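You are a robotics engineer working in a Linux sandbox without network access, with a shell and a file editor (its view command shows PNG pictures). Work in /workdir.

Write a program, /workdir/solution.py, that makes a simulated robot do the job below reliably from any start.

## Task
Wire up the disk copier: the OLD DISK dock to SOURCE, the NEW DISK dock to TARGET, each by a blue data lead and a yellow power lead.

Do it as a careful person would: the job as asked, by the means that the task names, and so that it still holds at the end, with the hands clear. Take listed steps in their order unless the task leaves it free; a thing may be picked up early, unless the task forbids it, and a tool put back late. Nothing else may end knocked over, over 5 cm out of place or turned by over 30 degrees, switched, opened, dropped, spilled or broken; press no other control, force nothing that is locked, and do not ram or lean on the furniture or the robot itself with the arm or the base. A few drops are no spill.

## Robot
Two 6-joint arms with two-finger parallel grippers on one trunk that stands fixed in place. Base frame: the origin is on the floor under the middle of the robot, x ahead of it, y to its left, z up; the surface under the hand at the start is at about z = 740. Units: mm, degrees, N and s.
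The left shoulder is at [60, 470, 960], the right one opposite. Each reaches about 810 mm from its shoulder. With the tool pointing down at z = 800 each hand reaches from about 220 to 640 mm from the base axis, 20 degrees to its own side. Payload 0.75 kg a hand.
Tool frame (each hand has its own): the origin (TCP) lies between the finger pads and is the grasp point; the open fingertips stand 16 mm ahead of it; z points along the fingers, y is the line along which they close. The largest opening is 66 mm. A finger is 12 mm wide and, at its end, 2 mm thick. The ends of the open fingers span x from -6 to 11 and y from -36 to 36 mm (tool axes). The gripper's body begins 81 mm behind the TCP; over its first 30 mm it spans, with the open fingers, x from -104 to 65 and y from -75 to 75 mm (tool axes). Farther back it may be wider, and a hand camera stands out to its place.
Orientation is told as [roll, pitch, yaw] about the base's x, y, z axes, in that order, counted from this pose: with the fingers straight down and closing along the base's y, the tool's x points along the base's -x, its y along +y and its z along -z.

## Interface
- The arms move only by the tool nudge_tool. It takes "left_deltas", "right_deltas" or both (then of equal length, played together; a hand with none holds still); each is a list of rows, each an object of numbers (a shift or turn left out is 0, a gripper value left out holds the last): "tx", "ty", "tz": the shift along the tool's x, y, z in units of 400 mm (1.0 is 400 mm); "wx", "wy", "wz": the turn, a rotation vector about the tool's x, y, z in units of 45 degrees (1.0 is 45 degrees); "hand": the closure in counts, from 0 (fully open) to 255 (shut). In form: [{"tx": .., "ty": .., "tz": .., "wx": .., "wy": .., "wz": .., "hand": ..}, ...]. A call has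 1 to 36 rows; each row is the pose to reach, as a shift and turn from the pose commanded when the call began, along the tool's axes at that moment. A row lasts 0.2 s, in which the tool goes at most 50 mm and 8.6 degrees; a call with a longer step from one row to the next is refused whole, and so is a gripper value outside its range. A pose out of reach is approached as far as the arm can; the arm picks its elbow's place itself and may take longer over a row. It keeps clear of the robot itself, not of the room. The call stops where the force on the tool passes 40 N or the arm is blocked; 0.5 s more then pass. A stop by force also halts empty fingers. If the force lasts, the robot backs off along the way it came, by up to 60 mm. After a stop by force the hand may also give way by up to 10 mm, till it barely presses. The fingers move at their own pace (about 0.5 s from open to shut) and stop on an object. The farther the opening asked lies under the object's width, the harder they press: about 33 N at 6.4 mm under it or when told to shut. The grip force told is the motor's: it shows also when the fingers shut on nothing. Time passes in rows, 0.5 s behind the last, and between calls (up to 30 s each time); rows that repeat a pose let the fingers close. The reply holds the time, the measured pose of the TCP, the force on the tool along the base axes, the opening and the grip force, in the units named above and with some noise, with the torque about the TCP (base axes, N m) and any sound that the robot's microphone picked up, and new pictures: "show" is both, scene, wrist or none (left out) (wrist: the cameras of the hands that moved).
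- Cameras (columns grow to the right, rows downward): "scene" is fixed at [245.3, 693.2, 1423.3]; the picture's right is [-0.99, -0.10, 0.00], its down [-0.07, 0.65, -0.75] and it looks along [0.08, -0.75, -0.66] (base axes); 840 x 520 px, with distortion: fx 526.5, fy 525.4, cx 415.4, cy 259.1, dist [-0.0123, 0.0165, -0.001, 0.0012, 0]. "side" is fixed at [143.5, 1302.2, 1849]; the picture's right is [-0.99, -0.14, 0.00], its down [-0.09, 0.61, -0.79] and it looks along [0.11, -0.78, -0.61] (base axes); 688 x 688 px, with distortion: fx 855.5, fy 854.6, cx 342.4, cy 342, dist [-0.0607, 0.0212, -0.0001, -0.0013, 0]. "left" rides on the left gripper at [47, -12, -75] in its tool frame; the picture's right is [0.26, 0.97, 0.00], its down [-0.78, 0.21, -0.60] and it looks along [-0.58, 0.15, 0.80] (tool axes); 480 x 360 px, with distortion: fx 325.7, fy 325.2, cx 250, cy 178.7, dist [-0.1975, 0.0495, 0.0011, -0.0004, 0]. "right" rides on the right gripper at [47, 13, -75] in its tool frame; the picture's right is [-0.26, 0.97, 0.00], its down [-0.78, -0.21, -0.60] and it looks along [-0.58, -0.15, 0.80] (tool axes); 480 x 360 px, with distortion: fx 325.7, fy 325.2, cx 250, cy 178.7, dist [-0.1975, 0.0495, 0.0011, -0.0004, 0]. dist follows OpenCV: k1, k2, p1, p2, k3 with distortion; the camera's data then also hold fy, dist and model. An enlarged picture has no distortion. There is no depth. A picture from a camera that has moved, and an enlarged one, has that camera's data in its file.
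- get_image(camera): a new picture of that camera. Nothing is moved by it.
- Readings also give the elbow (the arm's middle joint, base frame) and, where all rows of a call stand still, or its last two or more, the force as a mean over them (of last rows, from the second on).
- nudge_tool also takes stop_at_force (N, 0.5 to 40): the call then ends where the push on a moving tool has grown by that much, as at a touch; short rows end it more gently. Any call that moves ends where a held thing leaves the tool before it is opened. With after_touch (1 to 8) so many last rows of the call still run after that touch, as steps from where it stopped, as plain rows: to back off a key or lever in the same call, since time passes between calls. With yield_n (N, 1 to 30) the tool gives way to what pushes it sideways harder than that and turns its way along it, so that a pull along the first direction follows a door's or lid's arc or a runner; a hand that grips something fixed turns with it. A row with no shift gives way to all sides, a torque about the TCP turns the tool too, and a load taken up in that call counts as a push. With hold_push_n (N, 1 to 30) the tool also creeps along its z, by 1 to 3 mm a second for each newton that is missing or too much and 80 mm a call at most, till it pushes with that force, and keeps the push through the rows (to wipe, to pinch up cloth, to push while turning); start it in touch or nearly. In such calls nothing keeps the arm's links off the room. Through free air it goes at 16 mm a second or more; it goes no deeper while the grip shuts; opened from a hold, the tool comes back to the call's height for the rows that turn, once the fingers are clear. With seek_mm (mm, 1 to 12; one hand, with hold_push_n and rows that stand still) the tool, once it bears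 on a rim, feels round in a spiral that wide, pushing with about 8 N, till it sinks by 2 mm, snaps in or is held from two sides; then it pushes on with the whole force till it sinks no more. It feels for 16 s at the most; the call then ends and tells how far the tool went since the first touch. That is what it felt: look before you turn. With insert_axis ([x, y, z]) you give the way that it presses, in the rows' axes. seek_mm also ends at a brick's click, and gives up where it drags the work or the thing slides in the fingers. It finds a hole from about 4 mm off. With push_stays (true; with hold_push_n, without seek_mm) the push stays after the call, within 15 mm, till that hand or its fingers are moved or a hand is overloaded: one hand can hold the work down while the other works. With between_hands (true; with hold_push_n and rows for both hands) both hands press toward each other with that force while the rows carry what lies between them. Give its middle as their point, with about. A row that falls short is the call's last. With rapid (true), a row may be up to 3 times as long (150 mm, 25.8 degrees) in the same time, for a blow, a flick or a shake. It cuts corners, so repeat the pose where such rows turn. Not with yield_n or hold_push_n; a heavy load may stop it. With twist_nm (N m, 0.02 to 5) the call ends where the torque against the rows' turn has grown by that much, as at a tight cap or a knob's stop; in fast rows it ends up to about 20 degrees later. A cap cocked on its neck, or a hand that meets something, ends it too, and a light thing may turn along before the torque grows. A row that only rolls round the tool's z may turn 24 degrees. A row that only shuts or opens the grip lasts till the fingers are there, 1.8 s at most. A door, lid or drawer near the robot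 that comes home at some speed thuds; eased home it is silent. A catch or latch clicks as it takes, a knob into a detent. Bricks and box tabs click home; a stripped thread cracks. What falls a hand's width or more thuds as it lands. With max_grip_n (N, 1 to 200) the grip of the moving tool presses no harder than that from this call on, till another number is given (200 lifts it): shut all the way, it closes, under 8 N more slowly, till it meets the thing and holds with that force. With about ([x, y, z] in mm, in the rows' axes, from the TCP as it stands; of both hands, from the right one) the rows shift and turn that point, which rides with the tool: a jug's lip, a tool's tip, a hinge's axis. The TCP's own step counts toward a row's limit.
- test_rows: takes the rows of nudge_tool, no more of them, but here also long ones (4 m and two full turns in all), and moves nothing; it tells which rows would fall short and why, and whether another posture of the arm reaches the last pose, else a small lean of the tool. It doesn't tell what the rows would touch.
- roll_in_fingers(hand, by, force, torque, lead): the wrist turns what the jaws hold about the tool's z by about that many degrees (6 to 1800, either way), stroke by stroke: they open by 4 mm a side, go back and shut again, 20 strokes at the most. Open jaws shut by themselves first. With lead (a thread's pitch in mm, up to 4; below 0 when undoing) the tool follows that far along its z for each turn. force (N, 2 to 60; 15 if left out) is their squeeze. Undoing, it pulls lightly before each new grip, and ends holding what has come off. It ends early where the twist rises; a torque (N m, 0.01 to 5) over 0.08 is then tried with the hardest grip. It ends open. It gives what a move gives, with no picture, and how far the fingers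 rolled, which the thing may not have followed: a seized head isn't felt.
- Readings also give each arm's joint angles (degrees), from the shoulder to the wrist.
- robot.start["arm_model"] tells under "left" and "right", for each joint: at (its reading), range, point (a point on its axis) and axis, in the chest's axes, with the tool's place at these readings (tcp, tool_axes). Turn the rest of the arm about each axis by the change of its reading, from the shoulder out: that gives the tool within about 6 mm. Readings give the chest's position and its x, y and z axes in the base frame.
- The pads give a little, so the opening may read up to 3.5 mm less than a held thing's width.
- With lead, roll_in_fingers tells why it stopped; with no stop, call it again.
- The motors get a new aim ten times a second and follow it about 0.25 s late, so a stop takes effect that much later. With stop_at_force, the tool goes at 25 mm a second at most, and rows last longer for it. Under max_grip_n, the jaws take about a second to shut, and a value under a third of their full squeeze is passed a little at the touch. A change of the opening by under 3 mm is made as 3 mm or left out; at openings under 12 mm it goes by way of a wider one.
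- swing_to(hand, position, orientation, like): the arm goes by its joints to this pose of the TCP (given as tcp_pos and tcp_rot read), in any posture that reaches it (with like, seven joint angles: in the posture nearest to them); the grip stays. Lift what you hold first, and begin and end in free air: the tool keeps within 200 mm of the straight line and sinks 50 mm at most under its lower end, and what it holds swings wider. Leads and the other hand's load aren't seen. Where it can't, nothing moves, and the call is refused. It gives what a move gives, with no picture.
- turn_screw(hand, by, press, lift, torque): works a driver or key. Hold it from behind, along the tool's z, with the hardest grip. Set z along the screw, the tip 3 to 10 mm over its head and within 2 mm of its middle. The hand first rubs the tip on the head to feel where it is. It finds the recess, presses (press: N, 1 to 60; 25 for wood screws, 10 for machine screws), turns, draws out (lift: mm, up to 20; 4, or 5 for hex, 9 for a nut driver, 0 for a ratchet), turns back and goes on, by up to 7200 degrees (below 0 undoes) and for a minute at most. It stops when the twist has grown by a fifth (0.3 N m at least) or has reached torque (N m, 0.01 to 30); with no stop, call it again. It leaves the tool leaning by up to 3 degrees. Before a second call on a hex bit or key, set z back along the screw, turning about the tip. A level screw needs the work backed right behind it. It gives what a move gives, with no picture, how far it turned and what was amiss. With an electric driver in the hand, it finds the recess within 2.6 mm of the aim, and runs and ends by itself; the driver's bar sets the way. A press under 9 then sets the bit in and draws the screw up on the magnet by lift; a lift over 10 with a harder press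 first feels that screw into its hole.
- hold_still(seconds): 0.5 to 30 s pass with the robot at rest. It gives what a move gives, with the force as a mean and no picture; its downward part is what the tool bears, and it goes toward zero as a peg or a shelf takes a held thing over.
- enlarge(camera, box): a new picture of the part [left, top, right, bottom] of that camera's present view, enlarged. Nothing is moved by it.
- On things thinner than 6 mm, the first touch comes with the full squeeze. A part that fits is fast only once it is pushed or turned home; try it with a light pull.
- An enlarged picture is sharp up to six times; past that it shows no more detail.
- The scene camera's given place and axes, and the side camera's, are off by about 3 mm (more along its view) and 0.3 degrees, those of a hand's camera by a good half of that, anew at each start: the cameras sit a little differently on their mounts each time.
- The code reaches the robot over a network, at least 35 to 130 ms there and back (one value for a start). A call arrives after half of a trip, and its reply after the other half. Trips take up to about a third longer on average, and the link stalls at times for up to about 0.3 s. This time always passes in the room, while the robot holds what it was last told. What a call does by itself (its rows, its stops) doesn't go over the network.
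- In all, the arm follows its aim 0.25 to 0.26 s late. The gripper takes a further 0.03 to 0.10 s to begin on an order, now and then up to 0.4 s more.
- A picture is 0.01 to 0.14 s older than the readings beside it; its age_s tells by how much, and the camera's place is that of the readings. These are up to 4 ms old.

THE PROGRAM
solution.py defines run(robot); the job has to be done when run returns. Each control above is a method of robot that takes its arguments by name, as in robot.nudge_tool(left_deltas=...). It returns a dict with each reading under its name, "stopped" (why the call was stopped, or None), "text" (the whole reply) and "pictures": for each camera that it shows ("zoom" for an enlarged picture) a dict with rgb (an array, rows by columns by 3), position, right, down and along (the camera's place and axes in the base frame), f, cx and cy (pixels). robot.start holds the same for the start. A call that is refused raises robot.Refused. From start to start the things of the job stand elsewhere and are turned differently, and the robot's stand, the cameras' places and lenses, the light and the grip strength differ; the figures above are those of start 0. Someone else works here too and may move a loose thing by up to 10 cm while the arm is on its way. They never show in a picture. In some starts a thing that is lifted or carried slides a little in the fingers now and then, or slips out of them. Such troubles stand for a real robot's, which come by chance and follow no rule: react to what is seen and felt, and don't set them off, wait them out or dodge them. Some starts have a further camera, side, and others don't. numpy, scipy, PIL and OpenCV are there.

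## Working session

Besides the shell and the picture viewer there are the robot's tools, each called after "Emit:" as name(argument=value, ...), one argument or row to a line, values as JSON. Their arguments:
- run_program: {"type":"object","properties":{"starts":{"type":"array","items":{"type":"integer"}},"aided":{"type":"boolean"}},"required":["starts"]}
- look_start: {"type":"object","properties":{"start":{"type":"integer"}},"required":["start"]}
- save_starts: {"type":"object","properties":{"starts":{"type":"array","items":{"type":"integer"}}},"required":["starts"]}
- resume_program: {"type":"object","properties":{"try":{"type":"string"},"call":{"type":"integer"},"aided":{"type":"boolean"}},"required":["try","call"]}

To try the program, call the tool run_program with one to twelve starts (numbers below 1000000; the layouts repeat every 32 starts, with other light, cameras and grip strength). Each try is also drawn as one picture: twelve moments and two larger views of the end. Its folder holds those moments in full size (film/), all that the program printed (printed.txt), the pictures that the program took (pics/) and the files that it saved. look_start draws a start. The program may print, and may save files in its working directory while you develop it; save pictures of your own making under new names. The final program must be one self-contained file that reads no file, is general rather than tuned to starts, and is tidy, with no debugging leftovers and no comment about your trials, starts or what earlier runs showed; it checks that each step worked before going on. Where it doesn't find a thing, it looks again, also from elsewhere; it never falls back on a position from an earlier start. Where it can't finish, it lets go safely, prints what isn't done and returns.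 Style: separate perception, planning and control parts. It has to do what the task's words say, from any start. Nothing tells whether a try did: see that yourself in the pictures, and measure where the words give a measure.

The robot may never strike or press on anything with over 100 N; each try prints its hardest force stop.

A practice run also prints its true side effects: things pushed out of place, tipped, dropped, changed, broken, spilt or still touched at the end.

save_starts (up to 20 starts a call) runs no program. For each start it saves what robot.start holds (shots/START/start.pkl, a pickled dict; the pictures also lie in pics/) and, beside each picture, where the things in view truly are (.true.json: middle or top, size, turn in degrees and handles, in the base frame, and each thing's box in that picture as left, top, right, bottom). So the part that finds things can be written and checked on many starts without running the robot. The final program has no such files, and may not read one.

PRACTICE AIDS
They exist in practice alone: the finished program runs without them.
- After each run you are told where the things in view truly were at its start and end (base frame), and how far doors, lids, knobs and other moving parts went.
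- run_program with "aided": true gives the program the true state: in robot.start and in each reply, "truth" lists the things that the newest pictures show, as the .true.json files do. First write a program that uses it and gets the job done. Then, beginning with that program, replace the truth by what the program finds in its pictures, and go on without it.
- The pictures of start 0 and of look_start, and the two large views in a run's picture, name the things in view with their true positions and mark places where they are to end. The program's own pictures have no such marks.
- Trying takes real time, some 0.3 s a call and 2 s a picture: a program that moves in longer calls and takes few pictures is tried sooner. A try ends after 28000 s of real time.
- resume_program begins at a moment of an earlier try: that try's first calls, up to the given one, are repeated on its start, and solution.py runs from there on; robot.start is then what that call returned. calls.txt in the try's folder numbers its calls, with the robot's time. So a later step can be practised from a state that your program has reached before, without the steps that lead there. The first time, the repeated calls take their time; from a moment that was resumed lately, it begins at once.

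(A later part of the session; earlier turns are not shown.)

View /workdir/v.png

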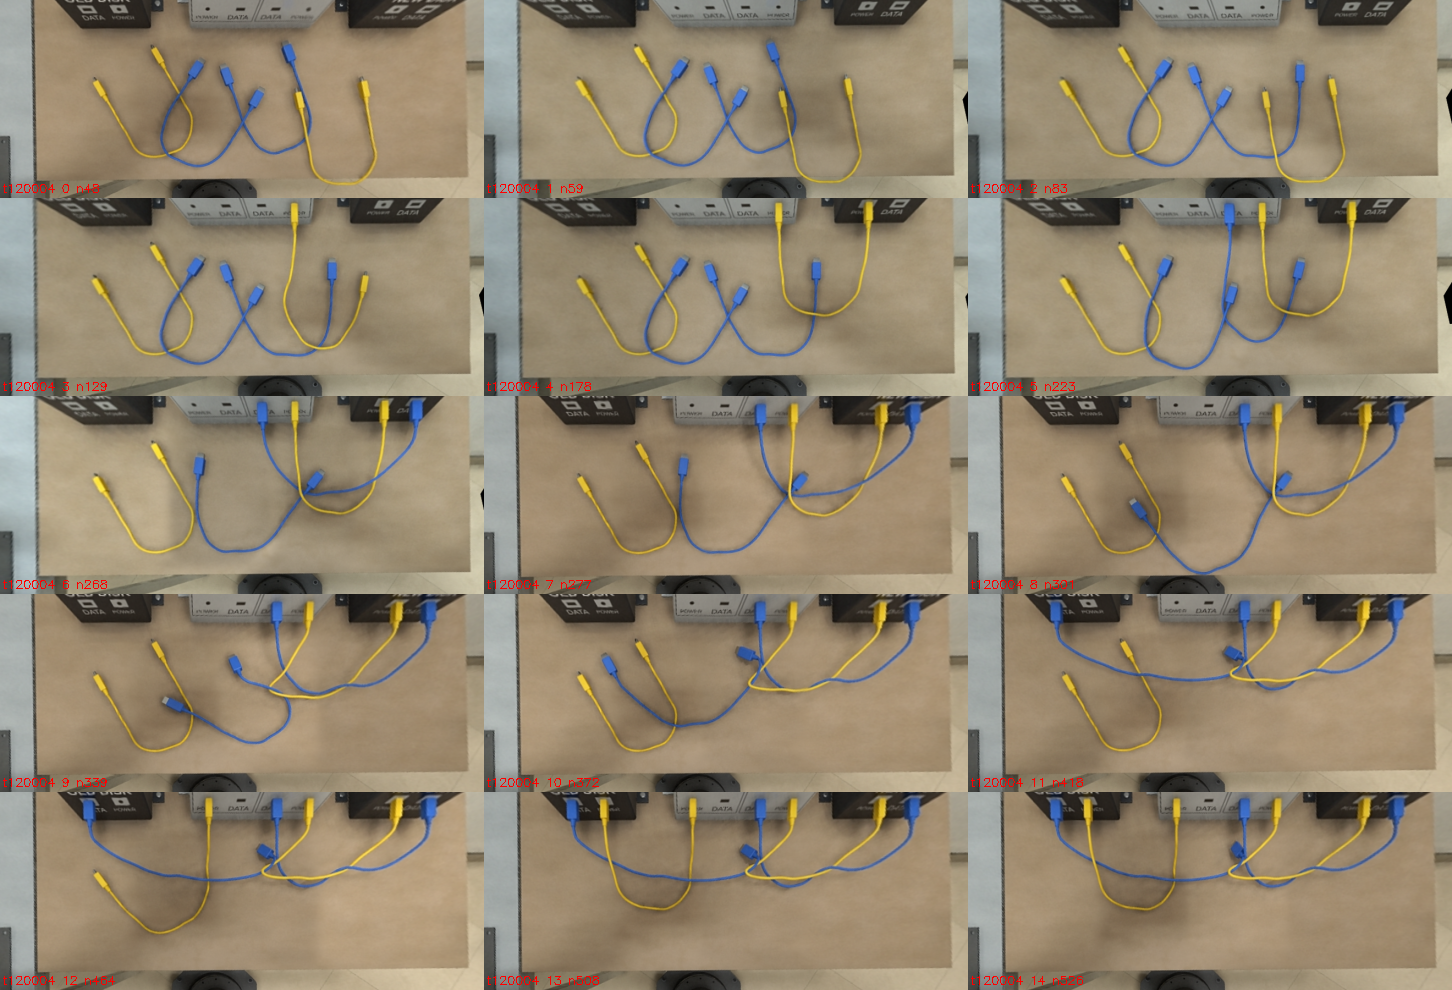

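```bash
cd /workdir && ls && wc -l src/*.py
```

```text
__pycache__
bak
build.sh
dev
pics
runs
shots
solution.py
src
start0
tools
v.png
v1.png
view
   146 src/a_geometry.py
   198 src/b_models.py
   194 src/c_vision.py
   145 src/d_world.py
   218 src/e_plugs.py
   300 src/f_table.py
   467 src/g_planning.py
   191 src/h_control.py
   270 src/i_skills.py
   190 src/j_job.py
  2319 total
```

```bash
cd /workdir && cat src/f_table.py src/g_planning.py
```

```text
# ======================================================================================
# Perception: the leads on the table
# ======================================================================================

def room_in_view(view, points):
    """How far points (in the camera's axes) show from the picture's edge and from the open fingers, in radians."""
    pixels, rays = view.pixels(points), points[..., :2] / np.maximum(points[..., 2:], 1e-3)
    room = np.minimum(pixels, [view.width - 1, view.height - 1] - pixels).min(axis=-1) / view.K[0, 0]
    for sign in (-1, 1):
        corners = view.mount.inverse()(finger_corners(FULL_OPENING, sign))
        hull = cv2.convexHull((corners[:, :2] / corners[:, 2:]).astype(np.float32))[:, 0]
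        normals = np.array([unit(side[::-1] * [1, -1]) for side in np.roll(hull, -1, axis=0) - hull])
        room = np.minimum(room, (rays @ normals.T - (hull * normals).sum(axis=1)).max(axis=-1) - 0.025)
    return room * (np.abs(rays).max(axis=-1) < 1.2)


class TableMap:
    """The table seen from one point and drawn from above, one pixel a mm: rows run along x, columns along y."""

    CORNER = np.array([140.0, -520.0])
    SHAPE = (430, 1040)
    LEVEL = TABLE_Z + 4

    def __init__(self, shots):
        self.eye = np.mean([camera.p for _, camera in shots], axis=0)
        grid = np.dstack([*np.indices(self.SHAPE), np.zeros(self.SHAPE)]) + [*self.CORNER, self.LEVEL]
        colours, weights = 0, 0
        for view, camera in shots:
            points = camera.inverse()(grid)
            weight = np.clip(room_in_view(view, points), 0, 0.3) ** 4
            colours = colours + view.sample(view.rgb.astype(np.float32), view.pixels(points), 0.0) * weight[..., None]
            weights = weights + weight
        self.seen = weights > 1e-10
        self.rgb = (colours / np.maximum(weights, 1e-10)[..., None]).astype(np.float32)

    def cell(self, points):
        """Where points in space show in the map."""
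        points = np.asarray(points, float)
        share = (self.eye[2] - self.LEVEL) / (self.eye[2] - points[..., 2:])
        return self.eye[:2] + (points[..., :2] - self.eye[:2]) * share - self.CORNER

    def place(self, cells, height):
        """The points at a height that show in these cells."""
        height = np.broadcast_to(height, np.shape(cells)[:-1])[..., None]
        share = (self.eye[2] - height) / (self.eye[2] - self.LEVEL)
        return np.concatenate([self.eye[:2] + (cells + self.CORNER - self.eye[:2]) * share, height], axis=-1)

    def tinted(self, kind):
        """How much more each cell has the colour of this kind of lead than the ground round it."""
        tints = np.maximum(tint(self.rgb, kind), -0.08) * self.seen
        return cv2.morphologyEx(tints.astype(np.float32), cv2.MORPH_TOPHAT, np.ones((35, 35), np.uint8))


def value_at(image, cells):
    return ndimage.map_coordinates(image, np.moveaxis(cells, -1, 0), order=1)


@dataclass(eq=False)
class Plug:
    """A plug, the label of the socket that it is in, and the other end of its lead."""
    kind: str
    pose: Pose
    score: float = 1.3
    socket: str = None
    partner: "Plug" = None

    @property
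    def heading(self):
        return np.arctan2(self.pose.R[1, 0], self.pose.R[0, 0])

    @property
    def tail(self):
        return self.pose(PLUGS[self.kind].tail)

    @property
    def roll(self):
        """How far it is rolled about its length from lying flat, either way up."""
        return wrapped(2 * np.arctan2(self.pose.R[2, 1], self.pose.R[2, 2])) / 2

    @property
    def on_edge(self):
        return self.kind == "data" and bool(abs(self.roll) > 60 * DEG)


def plug_template(shape, heading):
    """Weighs a plug's body and boot against the ground round them."""
    x, y = np.indices((65, 65)) - 32.0
    along, across = x * np.cos(heading) + y * np.sin(heading), np.abs(y * np.cos(heading) - x * np.sin(heading))
    end, side = shape.length / 2, shape.width / 2
    zones = [(1.0, 0, end - 0.5, 0, side - 0.5), (0.3, -end - 6, 5, 0, 2), (-0.3, end + 6, 3, 0, side),
             (-0.5, 0, end - 2, side + 6.5, 2.5), (-0.2, -end - 7, 3, 8.5, 2)]
    template = 0
    for weight, middle, half_length, offset, half_width in zones:
        zone = np.clip(half_length + 0.5 - np.abs(along - middle), 0, 1)
        zone = zone * np.clip(half_width + 0.5 - np.abs(across - offset), 0, 1)
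        template = template + weight * zone / zone.sum()
    return template.astype(np.float32)


def find_loose_plugs(table, kind, colour, covered, front):
    """The places that look like a plug lying before the boxes, best first; other leads may cover a part of it."""
    shape, headings = PLUGS[kind], np.arange(0, 360, 5) * DEG
    best, way = np.zeros(table.SHAPE, np.float32), np.zeros(table.SHAPE)
    for heading in headings:
        template = plug_template(shape, heading)
        score = sum(cv2.filter2D(image, -1, weights, borderType=cv2.BORDER_CONSTANT) for image, weights in
                    ((colour, template), (0.6 * covered * (1 - colour), np.maximum(template, 0))))
        way[score > best] = heading
        best = np.maximum(best, score)
    best[int(front - 5 - table.CORNER[0]):] = 0
    cells, plugs = np.dstack(np.indices(table.SHAPE)), []
    while len(plugs) < 6 and best.max() > 0.97:
        cell = np.unravel_index(np.argmax(best), best.shape)
        pose = Pose(turn(EZ * way[cell]), table.place(np.array(cell), TABLE_Z + shape.height / 2))
        plugs.append(Plug(kind, pose, float(best[cell])))
        offsets = np.abs((cells - cell) @ pose.R[:2, :2] + [4, 0])
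        best[(offsets[..., 0] < shape.length) & (offsets[..., 1] < shape.width * 0.8)] = 0
    return plugs


def follow_cord(table, support, start, ends):
    """The smoothest ways along the colour from one plug's tail to the others': their costs and their cells."""
    step, bends = 4.0, np.radians([-26, -16, -9, -4, 0, 4, 9, 16, 26])
    tails = table.cell([plug.tail for plug in ends])
    cells, headings, costs = table.cell([start.tail]), np.array([start.heading + np.pi]), np.zeros(1)
    trail, arrivals = [(cells, None)], {}
    for count in range(1, int(1.3 * CORD_LENGTH / step)):
        headings = (headings[:, None] + bends).ravel()
        cells = np.repeat(cells, len(bends), axis=0) + step * np.c_[np.cos(headings), np.sin(headings)]
        costs = (costs[:, None] + (bends / (11 * DEG)) ** 2).ravel() + 5 * (1 - value_at(support, cells))
        order = np.argsort(costs)
        states = np.floor(np.c_[cells / 1.5, wrapped(headings) / (7 * DEG)][order]) @ [1e6, 1e2, 1]
        kept = order[np.sort(np.unique(states, return_index=True)[1])[:1500]]
        cells, headings, costs = cells[kept], headings[kept], costs[kept]
        trail.append((cells, kept // len(bends)))
        for plug, tail in zip(ends, tails):
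            length = CORD_LENGTH + 18 * (bool(start.socket) + bool(plug.socket))
            mismatch = (max(0.0, abs(count * step - length) - 20) / 8) ** 2
            total = (costs + mismatch + ((cells - tail) ** 2).sum(axis=1) / 3 ** 2
                     + (wrapped(headings - plug.heading) / (14 * DEG)) ** 2)
            if total.min() < arrivals.get(plug, (np.inf,))[0]:
                arrivals[plug] = total.min(), count, np.argmin(total)
    ways = {}
    for plug, (cost, count, index) in arrivals.items():
        way = []
        for cells, parents in trail[count::-1]:
            way.append(cells[index])
            index = None if parents is None else parents[index]
        ways[plug] = cost, np.array(way[::-1])
    return ways


def cord_heights(start, end, count):
    """The heights of evenly spaced points of a cord: it hangs down from a plug that is in a socket."""
    run, lift = np.linspace(0, CORD_LENGTH, count), np.zeros(count)
    stretched = start.socket and end.socket and np.linalg.norm(start.tail - end.tail) > 200
    lowest = SOCKET_HEIGHT / 2 - 2 if stretched else 0.0
    for plug, distance in ((start, run), (end, run[::-1])):
        if plug.socket:
            share = np.cos(np.minimum(distance / 170, 1) * np.pi / 2) ** 2
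            lift = np.maximum(lift, lowest + (SOCKET_HEIGHT - 2 - lowest) * share)
    return TABLE_Z + 2 + lift


@dataclass
class Crossing:
    """Two leads, each named by one of its plugs, the point where they cross, and each one's way there."""
    plugs: tuple
    point: np.ndarray
    ways: list


class Layout:
    """All the plugs in a map of the table, paired by their cords, and the points that a finger might meet."""

    # The scores of what looks like a plug, and what it costs to leave it unexplained.
    UNPAIRED_COSTS = (0.97, 1.1, 1.3), (0, 50, 90)

    def __init__(self, table, world, earlier=None):
        self.table, self.plugs, self.buried, self.cords, self.doubt = table, [], [], {}, {}
        self.tints = {kind: table.tinted(kind) for kind in PLUGS}
        for kind, own in self.tints.items():
            covered = np.clip((sum(self.tints.values()) - own - 0.06) / 0.16, 0, 1)
            solid = np.clip((own - 0.1) / 0.15, 0, 1)
            faint = cv2.GaussianBlur(np.clip((own - 0.04) / 0.16, 0, 1) + 0.7 * covered, (0, 0), 1.2)
            plugs = self._seated_plugs(world, kind, np.minimum(solid + 0.55 * covered, 1))
            plugs += find_loose_plugs(table, kind, solid, covered, world.front)
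            self._pair(kind, plugs, np.maximum(np.minimum(faint / 0.85, 1), 0.5 * ~table.seen), earlier)
        self.strays = self._strays(sum(self.tints.values()) > 0.25)

    def _seated_plugs(self, world, kind, colour):
        poses = {label: world.seat(label, kind) for link in LINKS for label in link}
        spine = np.linspace(-10, 6, 9)[:, None] * EX
        colour = ndimage.maximum_filter(colour, 7)
        return [Plug(kind, pose, socket=label) for label, pose in poses.items()
                if value_at(colour, self.table.cell(pose(spine))).mean() > 0.8]

    def _pair(self, kind, plugs, support, earlier):
        """Picks the two leads that explain the plugs best, and notes by how much they beat the next choice."""
        ways = {}
        for i, start in enumerate(plugs[:-1]):
            for end, way in follow_cord(self.table, support, start, plugs[i + 1:]).items():
                ways[start, end] = way
        choices = []
        for pairs in itertools.chain(*(itertools.combinations(ways, count) for count in range(3))):
            ends = [plug for pair in pairs for plug in pair]
            if len(set(ends)) == len(ends):
                cost = sum(ways[pair][0] + self._surprise(pair, earlier) for pair in pairs)
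                cost += sum(np.interp(plug.score, *self.UNPAIRED_COSTS) for plug in plugs if plug not in ends)
                choices.append((cost, pairs))
        choices.sort(key=lambda choice: choice[0])
        self.doubt[kind] = len(choices) > 1 and choices[1][0] - choices[0][0] < 12
        for start, end in choices[0][1]:
            start.partner, end.partner = end, start
            cells = ways[start, end][1]
            self.cords[start] = self.table.place(cells, cord_heights(start, end, len(cells)))
        self.plugs += [plug for plug in plugs if plug.partner or plug.socket or plug.score > 1.15]

    @staticmethod
    def _surprise(pair, earlier):
        """A cost for joining two plugs that lie where they lay before, when they were ends of different leads."""
        if earlier is None:
            return 0.0
        before = [next((old for old in earlier.plugs if old.kind == plug.kind
                        and np.linalg.norm(old.pose.p - plug.pose.p) < 15), None) for plug in pair]
        known = [old for old in before if old is not None and old.partner is not None]
        return 0.0 if len(known) == 2 and known[0].partner is known[1] else 6.0 * len(known)

    def plus(self, plugs, cords=()):
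        """This layout with further plugs and cords."""
        other = copy.copy(self)
        other.plugs, other.cords = self.plugs + plugs, {**self.cords, **dict(cords)}
        return other

    def cord_from(self, plug):
        """The points of a plug's cord, beginning at its tail."""
        return self.cords[plug] if plug in self.cords else self.cords[plug.partner][::-1]

    def leads(self, kind):
        """The leads of a kind, from left to right, each as its left and its right plug."""
        pairs = [sorted((plug, plug.partner), key=lambda end: -end.pose.p[1])
                 for plug in self.cords if plug.kind == kind]
        return sorted(pairs, key=lambda pair: -sum(end.pose.p[1] for end in pair))

    def wired(self):
        """The links and kinds whose two sockets are joined by one lead."""
        return {(link, kind) for link in LINKS for kind in PLUGS for lead in self.leads(kind)
                if {plug.socket for plug in lead} == set(link)}

    def crossings(self):
        """Where two leads cross that are both still unplugged."""
        lines = {plug: np.vstack([np.linspace(plug.pose(EX * 12), plug.tail, 10), cord,
                                  np.linspace(plug.partner.tail, plug.partner.pose(EX * 12), 10)])
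                 for plug, cord in self.cords.items() if not plug.socket and not plug.partner.socket}
        for plugs in itertools.combinations(lines, 2):
            first, second = (lines[plug] for plug in plugs)
            gaps = np.linalg.norm(first[:, None, :2] - second[:, :2], axis=2)
            i, j = np.unravel_index(np.argmin(gaps), gaps.shape)
            if gaps[i, j] < 3.5:
                yield Crossing(plugs, (first[i] + second[j]) / 2,
                               [unit(line[:k + 5][-1] - line[max(k - 4, 0)]) for line, k in ((first, i), (second, j))])

    def first_shows_whole(self, crossing):
        """At a crossing of two colours: whether the first lead is the one that has no gap there."""
        least = []
        for plug, way in zip(crossing.plugs, crossing.ways):
            along, across = np.arange(-9, 10)[:, None, None] * way, np.arange(-3, 4)[:, None] * np.cross(EZ, way)
            tints = value_at(self.tints[plug.kind], self.table.cell(crossing.point + along + across))
            least.append(tints.max(axis=1).min())
        return least[0] > least[1]

    def _strays(self, coloured):
        """Coloured points that belong to no known plug or cord."""
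        known = np.zeros(self.table.SHAPE, np.uint8)
        lines = [(cord, 13) for cord in self.cords.values()]
        lines += [(plug.pose([PLUGS[plug.kind].tail, EX * 12]), 29) for plug in self.plugs]
        for points, width in lines:
            cv2.polylines(known, [np.int32(self.table.cell(points)[:, ::-1])], False, 1, width)
        cells = 2.0 * np.argwhere((coloured & (known == 0))[::2, ::2])
        return self.table.place(cells, TABLE_Z + 2)

    def obstacles(self, target, own_cord=True):
        """Balls round all else that lies about: x, y, z, radius, and how firmly each stands in the way."""
        parts = [(self.strays, 2.0, 0.35)]
        for plug, cord in self.cords.items():
            if target in (plug, plug.partner):
< truncated lines 287-534 >
...ame(cord[index], cord[index - 2] - cord[index + 2], plug.kind).shifted(-2.5 * EZ)
            tool = frame @ hold_pose(plug.kind, lean * DEG, 0, flipped).inverse()
            hold = tool.inverse() @ flat_frame(middle, middle - cord[index], plug.kind)
            candidates.append((index / 50 + lean / 100 + 0.1 * flipped, tool, hold))
        return self._rated(candidates, 2 * PLUGS[plug.kind].cord_radius, (20, 13), layout.obstacles(plug, False), True)

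    def _failure_cost(self, tool):
        """A grasp that is like one which has failed costs more."""
        twists = [tool.twist_to(other) for other in self.failed_grasps]
        return sum(0.8 * np.exp(-np.sum((twist[:3] / 6) ** 2) - np.sum((twist[3:] / 0.25) ** 2)) for twist in twists)

    def _seated(self, label, kind):
        return Plug(kind, self.world.seat(label, kind), socket=label)

    def _direct_step(self, plug, label, layout):
        """The best way to take a plug straight to a socket, or None."""
        if plug.on_edge:
            return None
        best = None
        for grasp in self._socket_grasps(plug, layout.obstacles(plug)):
            if best is not None and grasp.cost >= best.cost:
                break
            goal = self.world.socket(label, plug.kind).shifted(-EX * 60) @ grasp.hold.inverse()
            for side in SIDES:
                cost = grasp.cost + self.socket_cost(side, label, plug.kind, grasp.hold)
                if cost < np.inf:
                    cost += self.reach_cost(side, grasp.tool, backed(grasp.tool, ENTRY_DISTANCE), goal)
                if cost < (np.inf if best is None else best.cost):
                    best = Step(cost, plug, label, side, grasp)
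        return best

    def _strains(self, plug, label, tail):
        """How ill a lead would lie with this plug's tail here: at once, and after its other end is plugged in."""
        later = 0.0 if plug.partner.socket else strain(mate(label), self._seated(mate(label), plug.kind).tail, tail)
        return strain(label, tail, plug.partner.tail) + later

    def _ranked(self, spots, plug, label, layout):
        """Those spots on the table from which a plug can go straight to a socket, with their costs, best first."""
        shape, socket, rated = PLUGS[plug.kind], self.world.socket(label, plug.kind), []
        obstacles, hold = layout.obstacles(plug, own_cord=False), hold_pose(plug.kind, self.SOCKET_LEANS[0], 2.5)
        for spot in spots:
            tail, heading = spot(shape.tail), Plug(plug.kind, spot).heading
            crowding = np.linalg.norm(obstacles[:, None, :2] - spot(np.outer([-20, 0, 20], EX))[:, :2], axis=2)
            cost = (np.clip((30 - crowding.min(initial=np.inf)) / 12, 0, 3) + self._strains(plug, label, tail)
                    + abs(spot.p[1] - socket.p[1]) / 1500 + abs(heading) / 9 + abs(wrapped(heading - plug.heading)) / 20
                    + max(0.0, spot.p[0] - self.world.front + 80) / 40)
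            taut = plug.partner.socket and np.linalg.norm(tail - plug.partner.tail) > 0.85 * CORD_LENGTH
            aside, back = abs(spot.p[1] - self.world.face("copier").p[1]), self.world.front - spot.p[0]
            if aside < self.TABLE_HALF_WIDTH and back < self.TABLE_DEPTH and not taut:
                rated.append((cost, spot))
        sides = [side for side in SIDES if self.socket_cost(side, label, plug.kind, hold) < np.inf]
        return (item for item in sorted(rated, key=lambda item: item[0])
                if any(self.reach_cost(side, item[1] @ hold.inverse()) < 0.2 for side in sides))

    def _spots(self, plug, label, layout):
        """The best places to lay a plug down on its way to a socket, with their costs."""
        middle = self.world.socket(label, plug.kind).p[1]
        places = itertools.product((80, 105, 130, 155), range(-240, 241, 20), np.radians([0, -35, 35, -70, 70]))
        spots = [flat_frame([self.world.front - back, middle + y], [np.cos(heading), np.sin(heading)], plug.kind)
                 for back, y, heading in places]
        return list(itertools.islice(self._ranked(spots, plug, label, layout), 40))

    def _first_reached(self, spots, plug, side, tool, hold):
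        """The best of the spots that a hand can carry a plug to; one held on edge is let go half tipped over."""
        tipping = (-1) ** self.tippings
        tips = [Pose(turn(EX * sign * 45 * DEG), EZ * 10) for sign in (tipping, -tipping)] if plug.on_edge else [Pose()]
        for tip, (cost, spot) in itertools.product(tips, spots):
            goal = spot @ tip @ hold.inverse()
            if self.clearance(goal) > 5 and self.reach_cost(side, tool, goal) < 0.45:
                return cost, spot @ tip
        return None, None

    def spot_for(self, step, layout, tool, hold):
        """Where a hand should put the plug of a step that it can't finish, or None."""
        return self._first_reached(self._spots(step.plug, step.label, layout), step.plug, step.side, tool, hold)[1]

    def _moving_step(self, plug, label, layout, spots):
        """The best way to lay a plug down on one of the spots, or None."""
        grasps, best = self._moving_grasps(plug, layout.obstacles(plug)), None
        for grasp, side in itertools.product(grasps[:40] if spots else [], SIDES):
            cost = grasp.cost + 0.7 + 0.5 * self.moves[label, plug.kind, False]
            if best is not None and cost + spots[0][0] > best.cost - 0.2:
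                break
            if self.reach_cost(side, grasp.tool, backed(grasp.tool, ENTRY_DISTANCE)) < 0.45:
                spot_cost, spot = self._first_reached(spots, plug, side, grasp.tool, grasp.hold)
                if spot is not None and (best is None or cost + spot_cost < best.cost):
                    best = Step(cost + spot_cost, plug, label, side, grasp, spot)
        return best

    def _drag_spots(self, plug, grasp, cord):
        """Where a plug may be drawn to, with the fingers still over the table and the rest of the cord still slack."""
        rest = cord[np.argmin(np.linalg.norm(cord - grasp.tool.p, axis=1)):]
        slack = 0.85 * np.linalg.norm(np.diff(rest, axis=0), axis=1).sum()
        for angle, length in itertools.product((0, 20, -20, 40, -40, 60, -60), (45, 70, 95)):
            spot = grasp.tool @ grasp.hold @ Pose(turn(EZ * angle * DEG)) @ Pose(p=-EX * length)
            end = (spot @ grasp.hold.inverse()).p
            if end[0] > self.world.front - self.TABLE_DEPTH and np.linalg.norm(end - plug.partner.tail) < slack:
                yield spot

    def _dragging_step(self, plug, label, layout, limit):
        """The best way, if it costs less than the limit, to draw a plug into the clear by its cord; else None."""
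        obstacles, best = layout.obstacles(plug, own_cord=False), None
        for grasp in self._pinches(plug, layout):
            cost = grasp.cost + 1.3 + 0.7 * self.moves[label, plug.kind, True]
            if cost > limit:
                break
            entry = backed(grasp.tool, ENTRY_DISTANCE)
            sides = [side for side in SIDES if self.reach_cost(side, grasp.tool, entry) < 0.45]
            spots = self._drag_spots(plug, grasp, layout.cord_from(plug)) if sides else []
            for spot_cost, spot in self._ranked(spots, plug, label, layout):
                if cost + spot_cost > limit:
                    break
                first, last = (tool.shifted(DRAG_HEIGHT * EZ) for tool in (grasp.tool, spot @ grasp.hold.inverse()))
                way = [first.moved(first.twist_to(last) * share) for share in np.linspace(0, 1, 9)]
                total = cost + spot_cost + 0.4 * max(clutter_cost(tool, 4, obstacles) for tool in way)
                able = [side for side in sides if total < limit and self.reach_cost(side, first, last) < 0.45]
                if able and self.clearance(last) > 10:
                    best, limit = Step(total, plug, label, able[0], grasp, spot), total
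        return best

    def step_for(self, plug, label, layout):
        """The best step toward getting this plug into this socket, or None."""
        direct = self._direct_step(plug, label, layout)
        handy = direct is not None and direct.cost < self.EASY
        if direct is not None and not plug.partner.socket:
            direct.cost += strain(label, self._seated(label, plug.kind).tail, plug.partner.tail)
        if handy and direct.cost < self.EASY:
            return direct
        moving = self._moving_step(plug, label, layout, self._spots(plug, label, layout))
        if handy and moving is not None:
            tails = plug.tail, moving.spot(PLUGS[plug.kind].tail)
            if self._strains(plug, label, tails[1]) > self._strains(plug, label, tails[0]) - 0.15:
                return direct
        best = min(filter(None, (direct, moving)), key=lambda step: step.cost, default=None)
        if best is not None and best.grasp.cost < self.EASY:
            return best
        return self._dragging_step(plug, label, layout, np.inf if best is None else best.cost) or best

    def _lead_for(self, layout, link, kind):
        """The lead that is begun in these sockets, or else the free one that lies on their side."""
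        leads, outward = layout.leads(kind), 1 if link == LINKS[0] else -1
        seated = [plug for plug in layout.plugs if plug.kind == kind and plug.socket in link]
        if seated:
            return next((lead for lead in leads if seated[0] in lead and
                         all(plug.socket in (*link, None) for plug in lead) and len(seated) == 1), None)
        free = [lead for lead in leads[::outward] if not any(plug.socket for plug in lead)]
        if free and (len(leads) == 2 or outward * (free[0][0].pose.p + free[0][1].pose.p
                                                   - 2 * self.world.face("copier").p)[1] > 160):
            return free[0]
        return None

    def _foreseen(self, layout, link, kind):
        """The layout with a lead hanging between the sockets of a link."""
        start, end = (self._seated(label, kind) for label in link)
        cord = hanging_cord(start.tail, end.tail)
        return layout.plus([start, end], {start: np.c_[cord[:, :2], cord_heights(start, end, len(cord))]})

    def _difficulty(self, plug, layout, pose):
        """How hard a plug would be to take to a socket if it had this pose: from 0 to 3."""
        grasps = self._socket_grasps(replace(plug, pose=pose), layout.obstacles(plug, own_cord=False))
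        return min([grasp.cost for grasp in grasps[:1]] + [3.0])

    def _hindrance(self, plug, layout, foreseen):
        """How much harder a plug is to take in a foreseen layout than it is now."""
        return self._difficulty(plug, foreseen, plug.pose) - self._difficulty(plug, layout, plug.pose)

    def _partner_hindrance(self, plug, label, layout):
        """How much harder a lead's other end is to take once this one has gone to its socket and swung it round."""
        seated, partner = self._seated(label, plug.kind), plug.partner
        swing = np.clip((plug.pose.p - seated.pose.p)[1] / 250, -0.5, 0.5)
        later = self._difficulty(partner, layout.plus([seated]), partner.pose @ Pose(turn(EZ * swing)))
        return max(0.0, later - self._difficulty(partner, layout, partner.pose))

    def _opening_cost(self, layout, lead, link):
        """What speaks against beginning this lead now: others that lie on it, and plugs that it would be over."""
        foreseen = self._foreseen(layout, link, lead[0].kind)
        hindrance = sum(self._hindrance(plug, layout, foreseen)
                        for plug in layout.plugs if not plug.socket and plug not in lead)
        return 1.5 + 0.7 * hindrance + 2.5 * sum(plug in lead for plug in layout.buried)

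    def _clearing_step(self, step, wishes, layout):
        """A step that first takes a plug away which the lead of the given step would hang over, or None."""
        foreseen = self._foreseen(layout, link_of(step.label), step.plug.kind)
        for _, plug, label in wishes:
            untouched = plug not in (step.plug, step.plug.partner) and not self.moves[label, plug.kind, False]
            if untouched and self._hindrance(plug, layout, foreseen) > 1.3:
                spots = [(cost, spot) for cost, spot in self._spots(plug, label, foreseen)
                         if self._difficulty(plug, foreseen, spot) < 0.3]
                moving = self._moving_step(plug, label, layout, spots)
                if moving is not None and moving.grasp.cost < self.EASY and moving.cost < 2.5:
                    return moving
        return None

    def next_step(self, layout, near_link):
        """The best step of all, or None. A lead that is begun comes first, and then those of the nearer link."""
        wishes = []
        for link, kind in itertools.product(LINKS, PLUGS):
            lead = self._lead_for(layout, link, kind) or []
            loose = [plug for plug in lead if not plug.socket]
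            if len(loose) == 1:
                wishes.append((0.0, loose[0], mate(loose[0].partner.socket)))
            elif loose:
                cost = self._opening_cost(layout, lead, link) + 0.8 * (link != near_link)
                wishes += [(cost + 0.7 * self._partner_hindrance(plug, label, layout), plug, label)
                           for plug, label in zip(lead, link)]
        best = None
        for cost, plug, label in sorted(wishes, key=lambda wish: wish[0]):
            step = self.step_for(plug, label, layout) if best is None or cost < best.cost else None
            if step is not None and (best is None or step.cost + cost < best.cost):
                best = replace(step, cost=step.cost + cost)
        if best is None or best.plug.partner.socket:
            return best
        return self._clearing_step(best, wishes, layout) or best

    def undoing_step(self, layout):
        """A step that pulls out a plug whose lead can't join the right two sockets from there, or None."""
        seated = {(plug.socket, plug.kind): plug for plug in layout.plugs if plug.socket and plug.partner}
        for (label, kind), plug in sorted(seated.items(), key=lambda item: "DISK" in item[0][0]):
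            wrong = plug.partner.socket not in (None, mate(label))
            if (wrong or seated.get((mate(label), kind), plug.partner) is not plug.partner) and not layout.doubt[kind]:
                side = self.side_for(label, kind)
                hold = self.socket_hold(side, label, kind)
                grasp = Grasp(0.0, plug.pose @ hold.inverse(), hold, PLUGS[kind].width + 14)
                step = Step(0.0, plug, mate(plug.partner.socket) if wrong else label, side, grasp)
                step.spot = self.spot_for(step, layout, grasp.tool, hold)
                if step.spot is not None:
                    return step
        return None

    def side_for(self, label, kind):
        """The arm that reaches a socket best."""
        return "left" if self.world.socket(label, kind).p[1] > 0 else "right"
```

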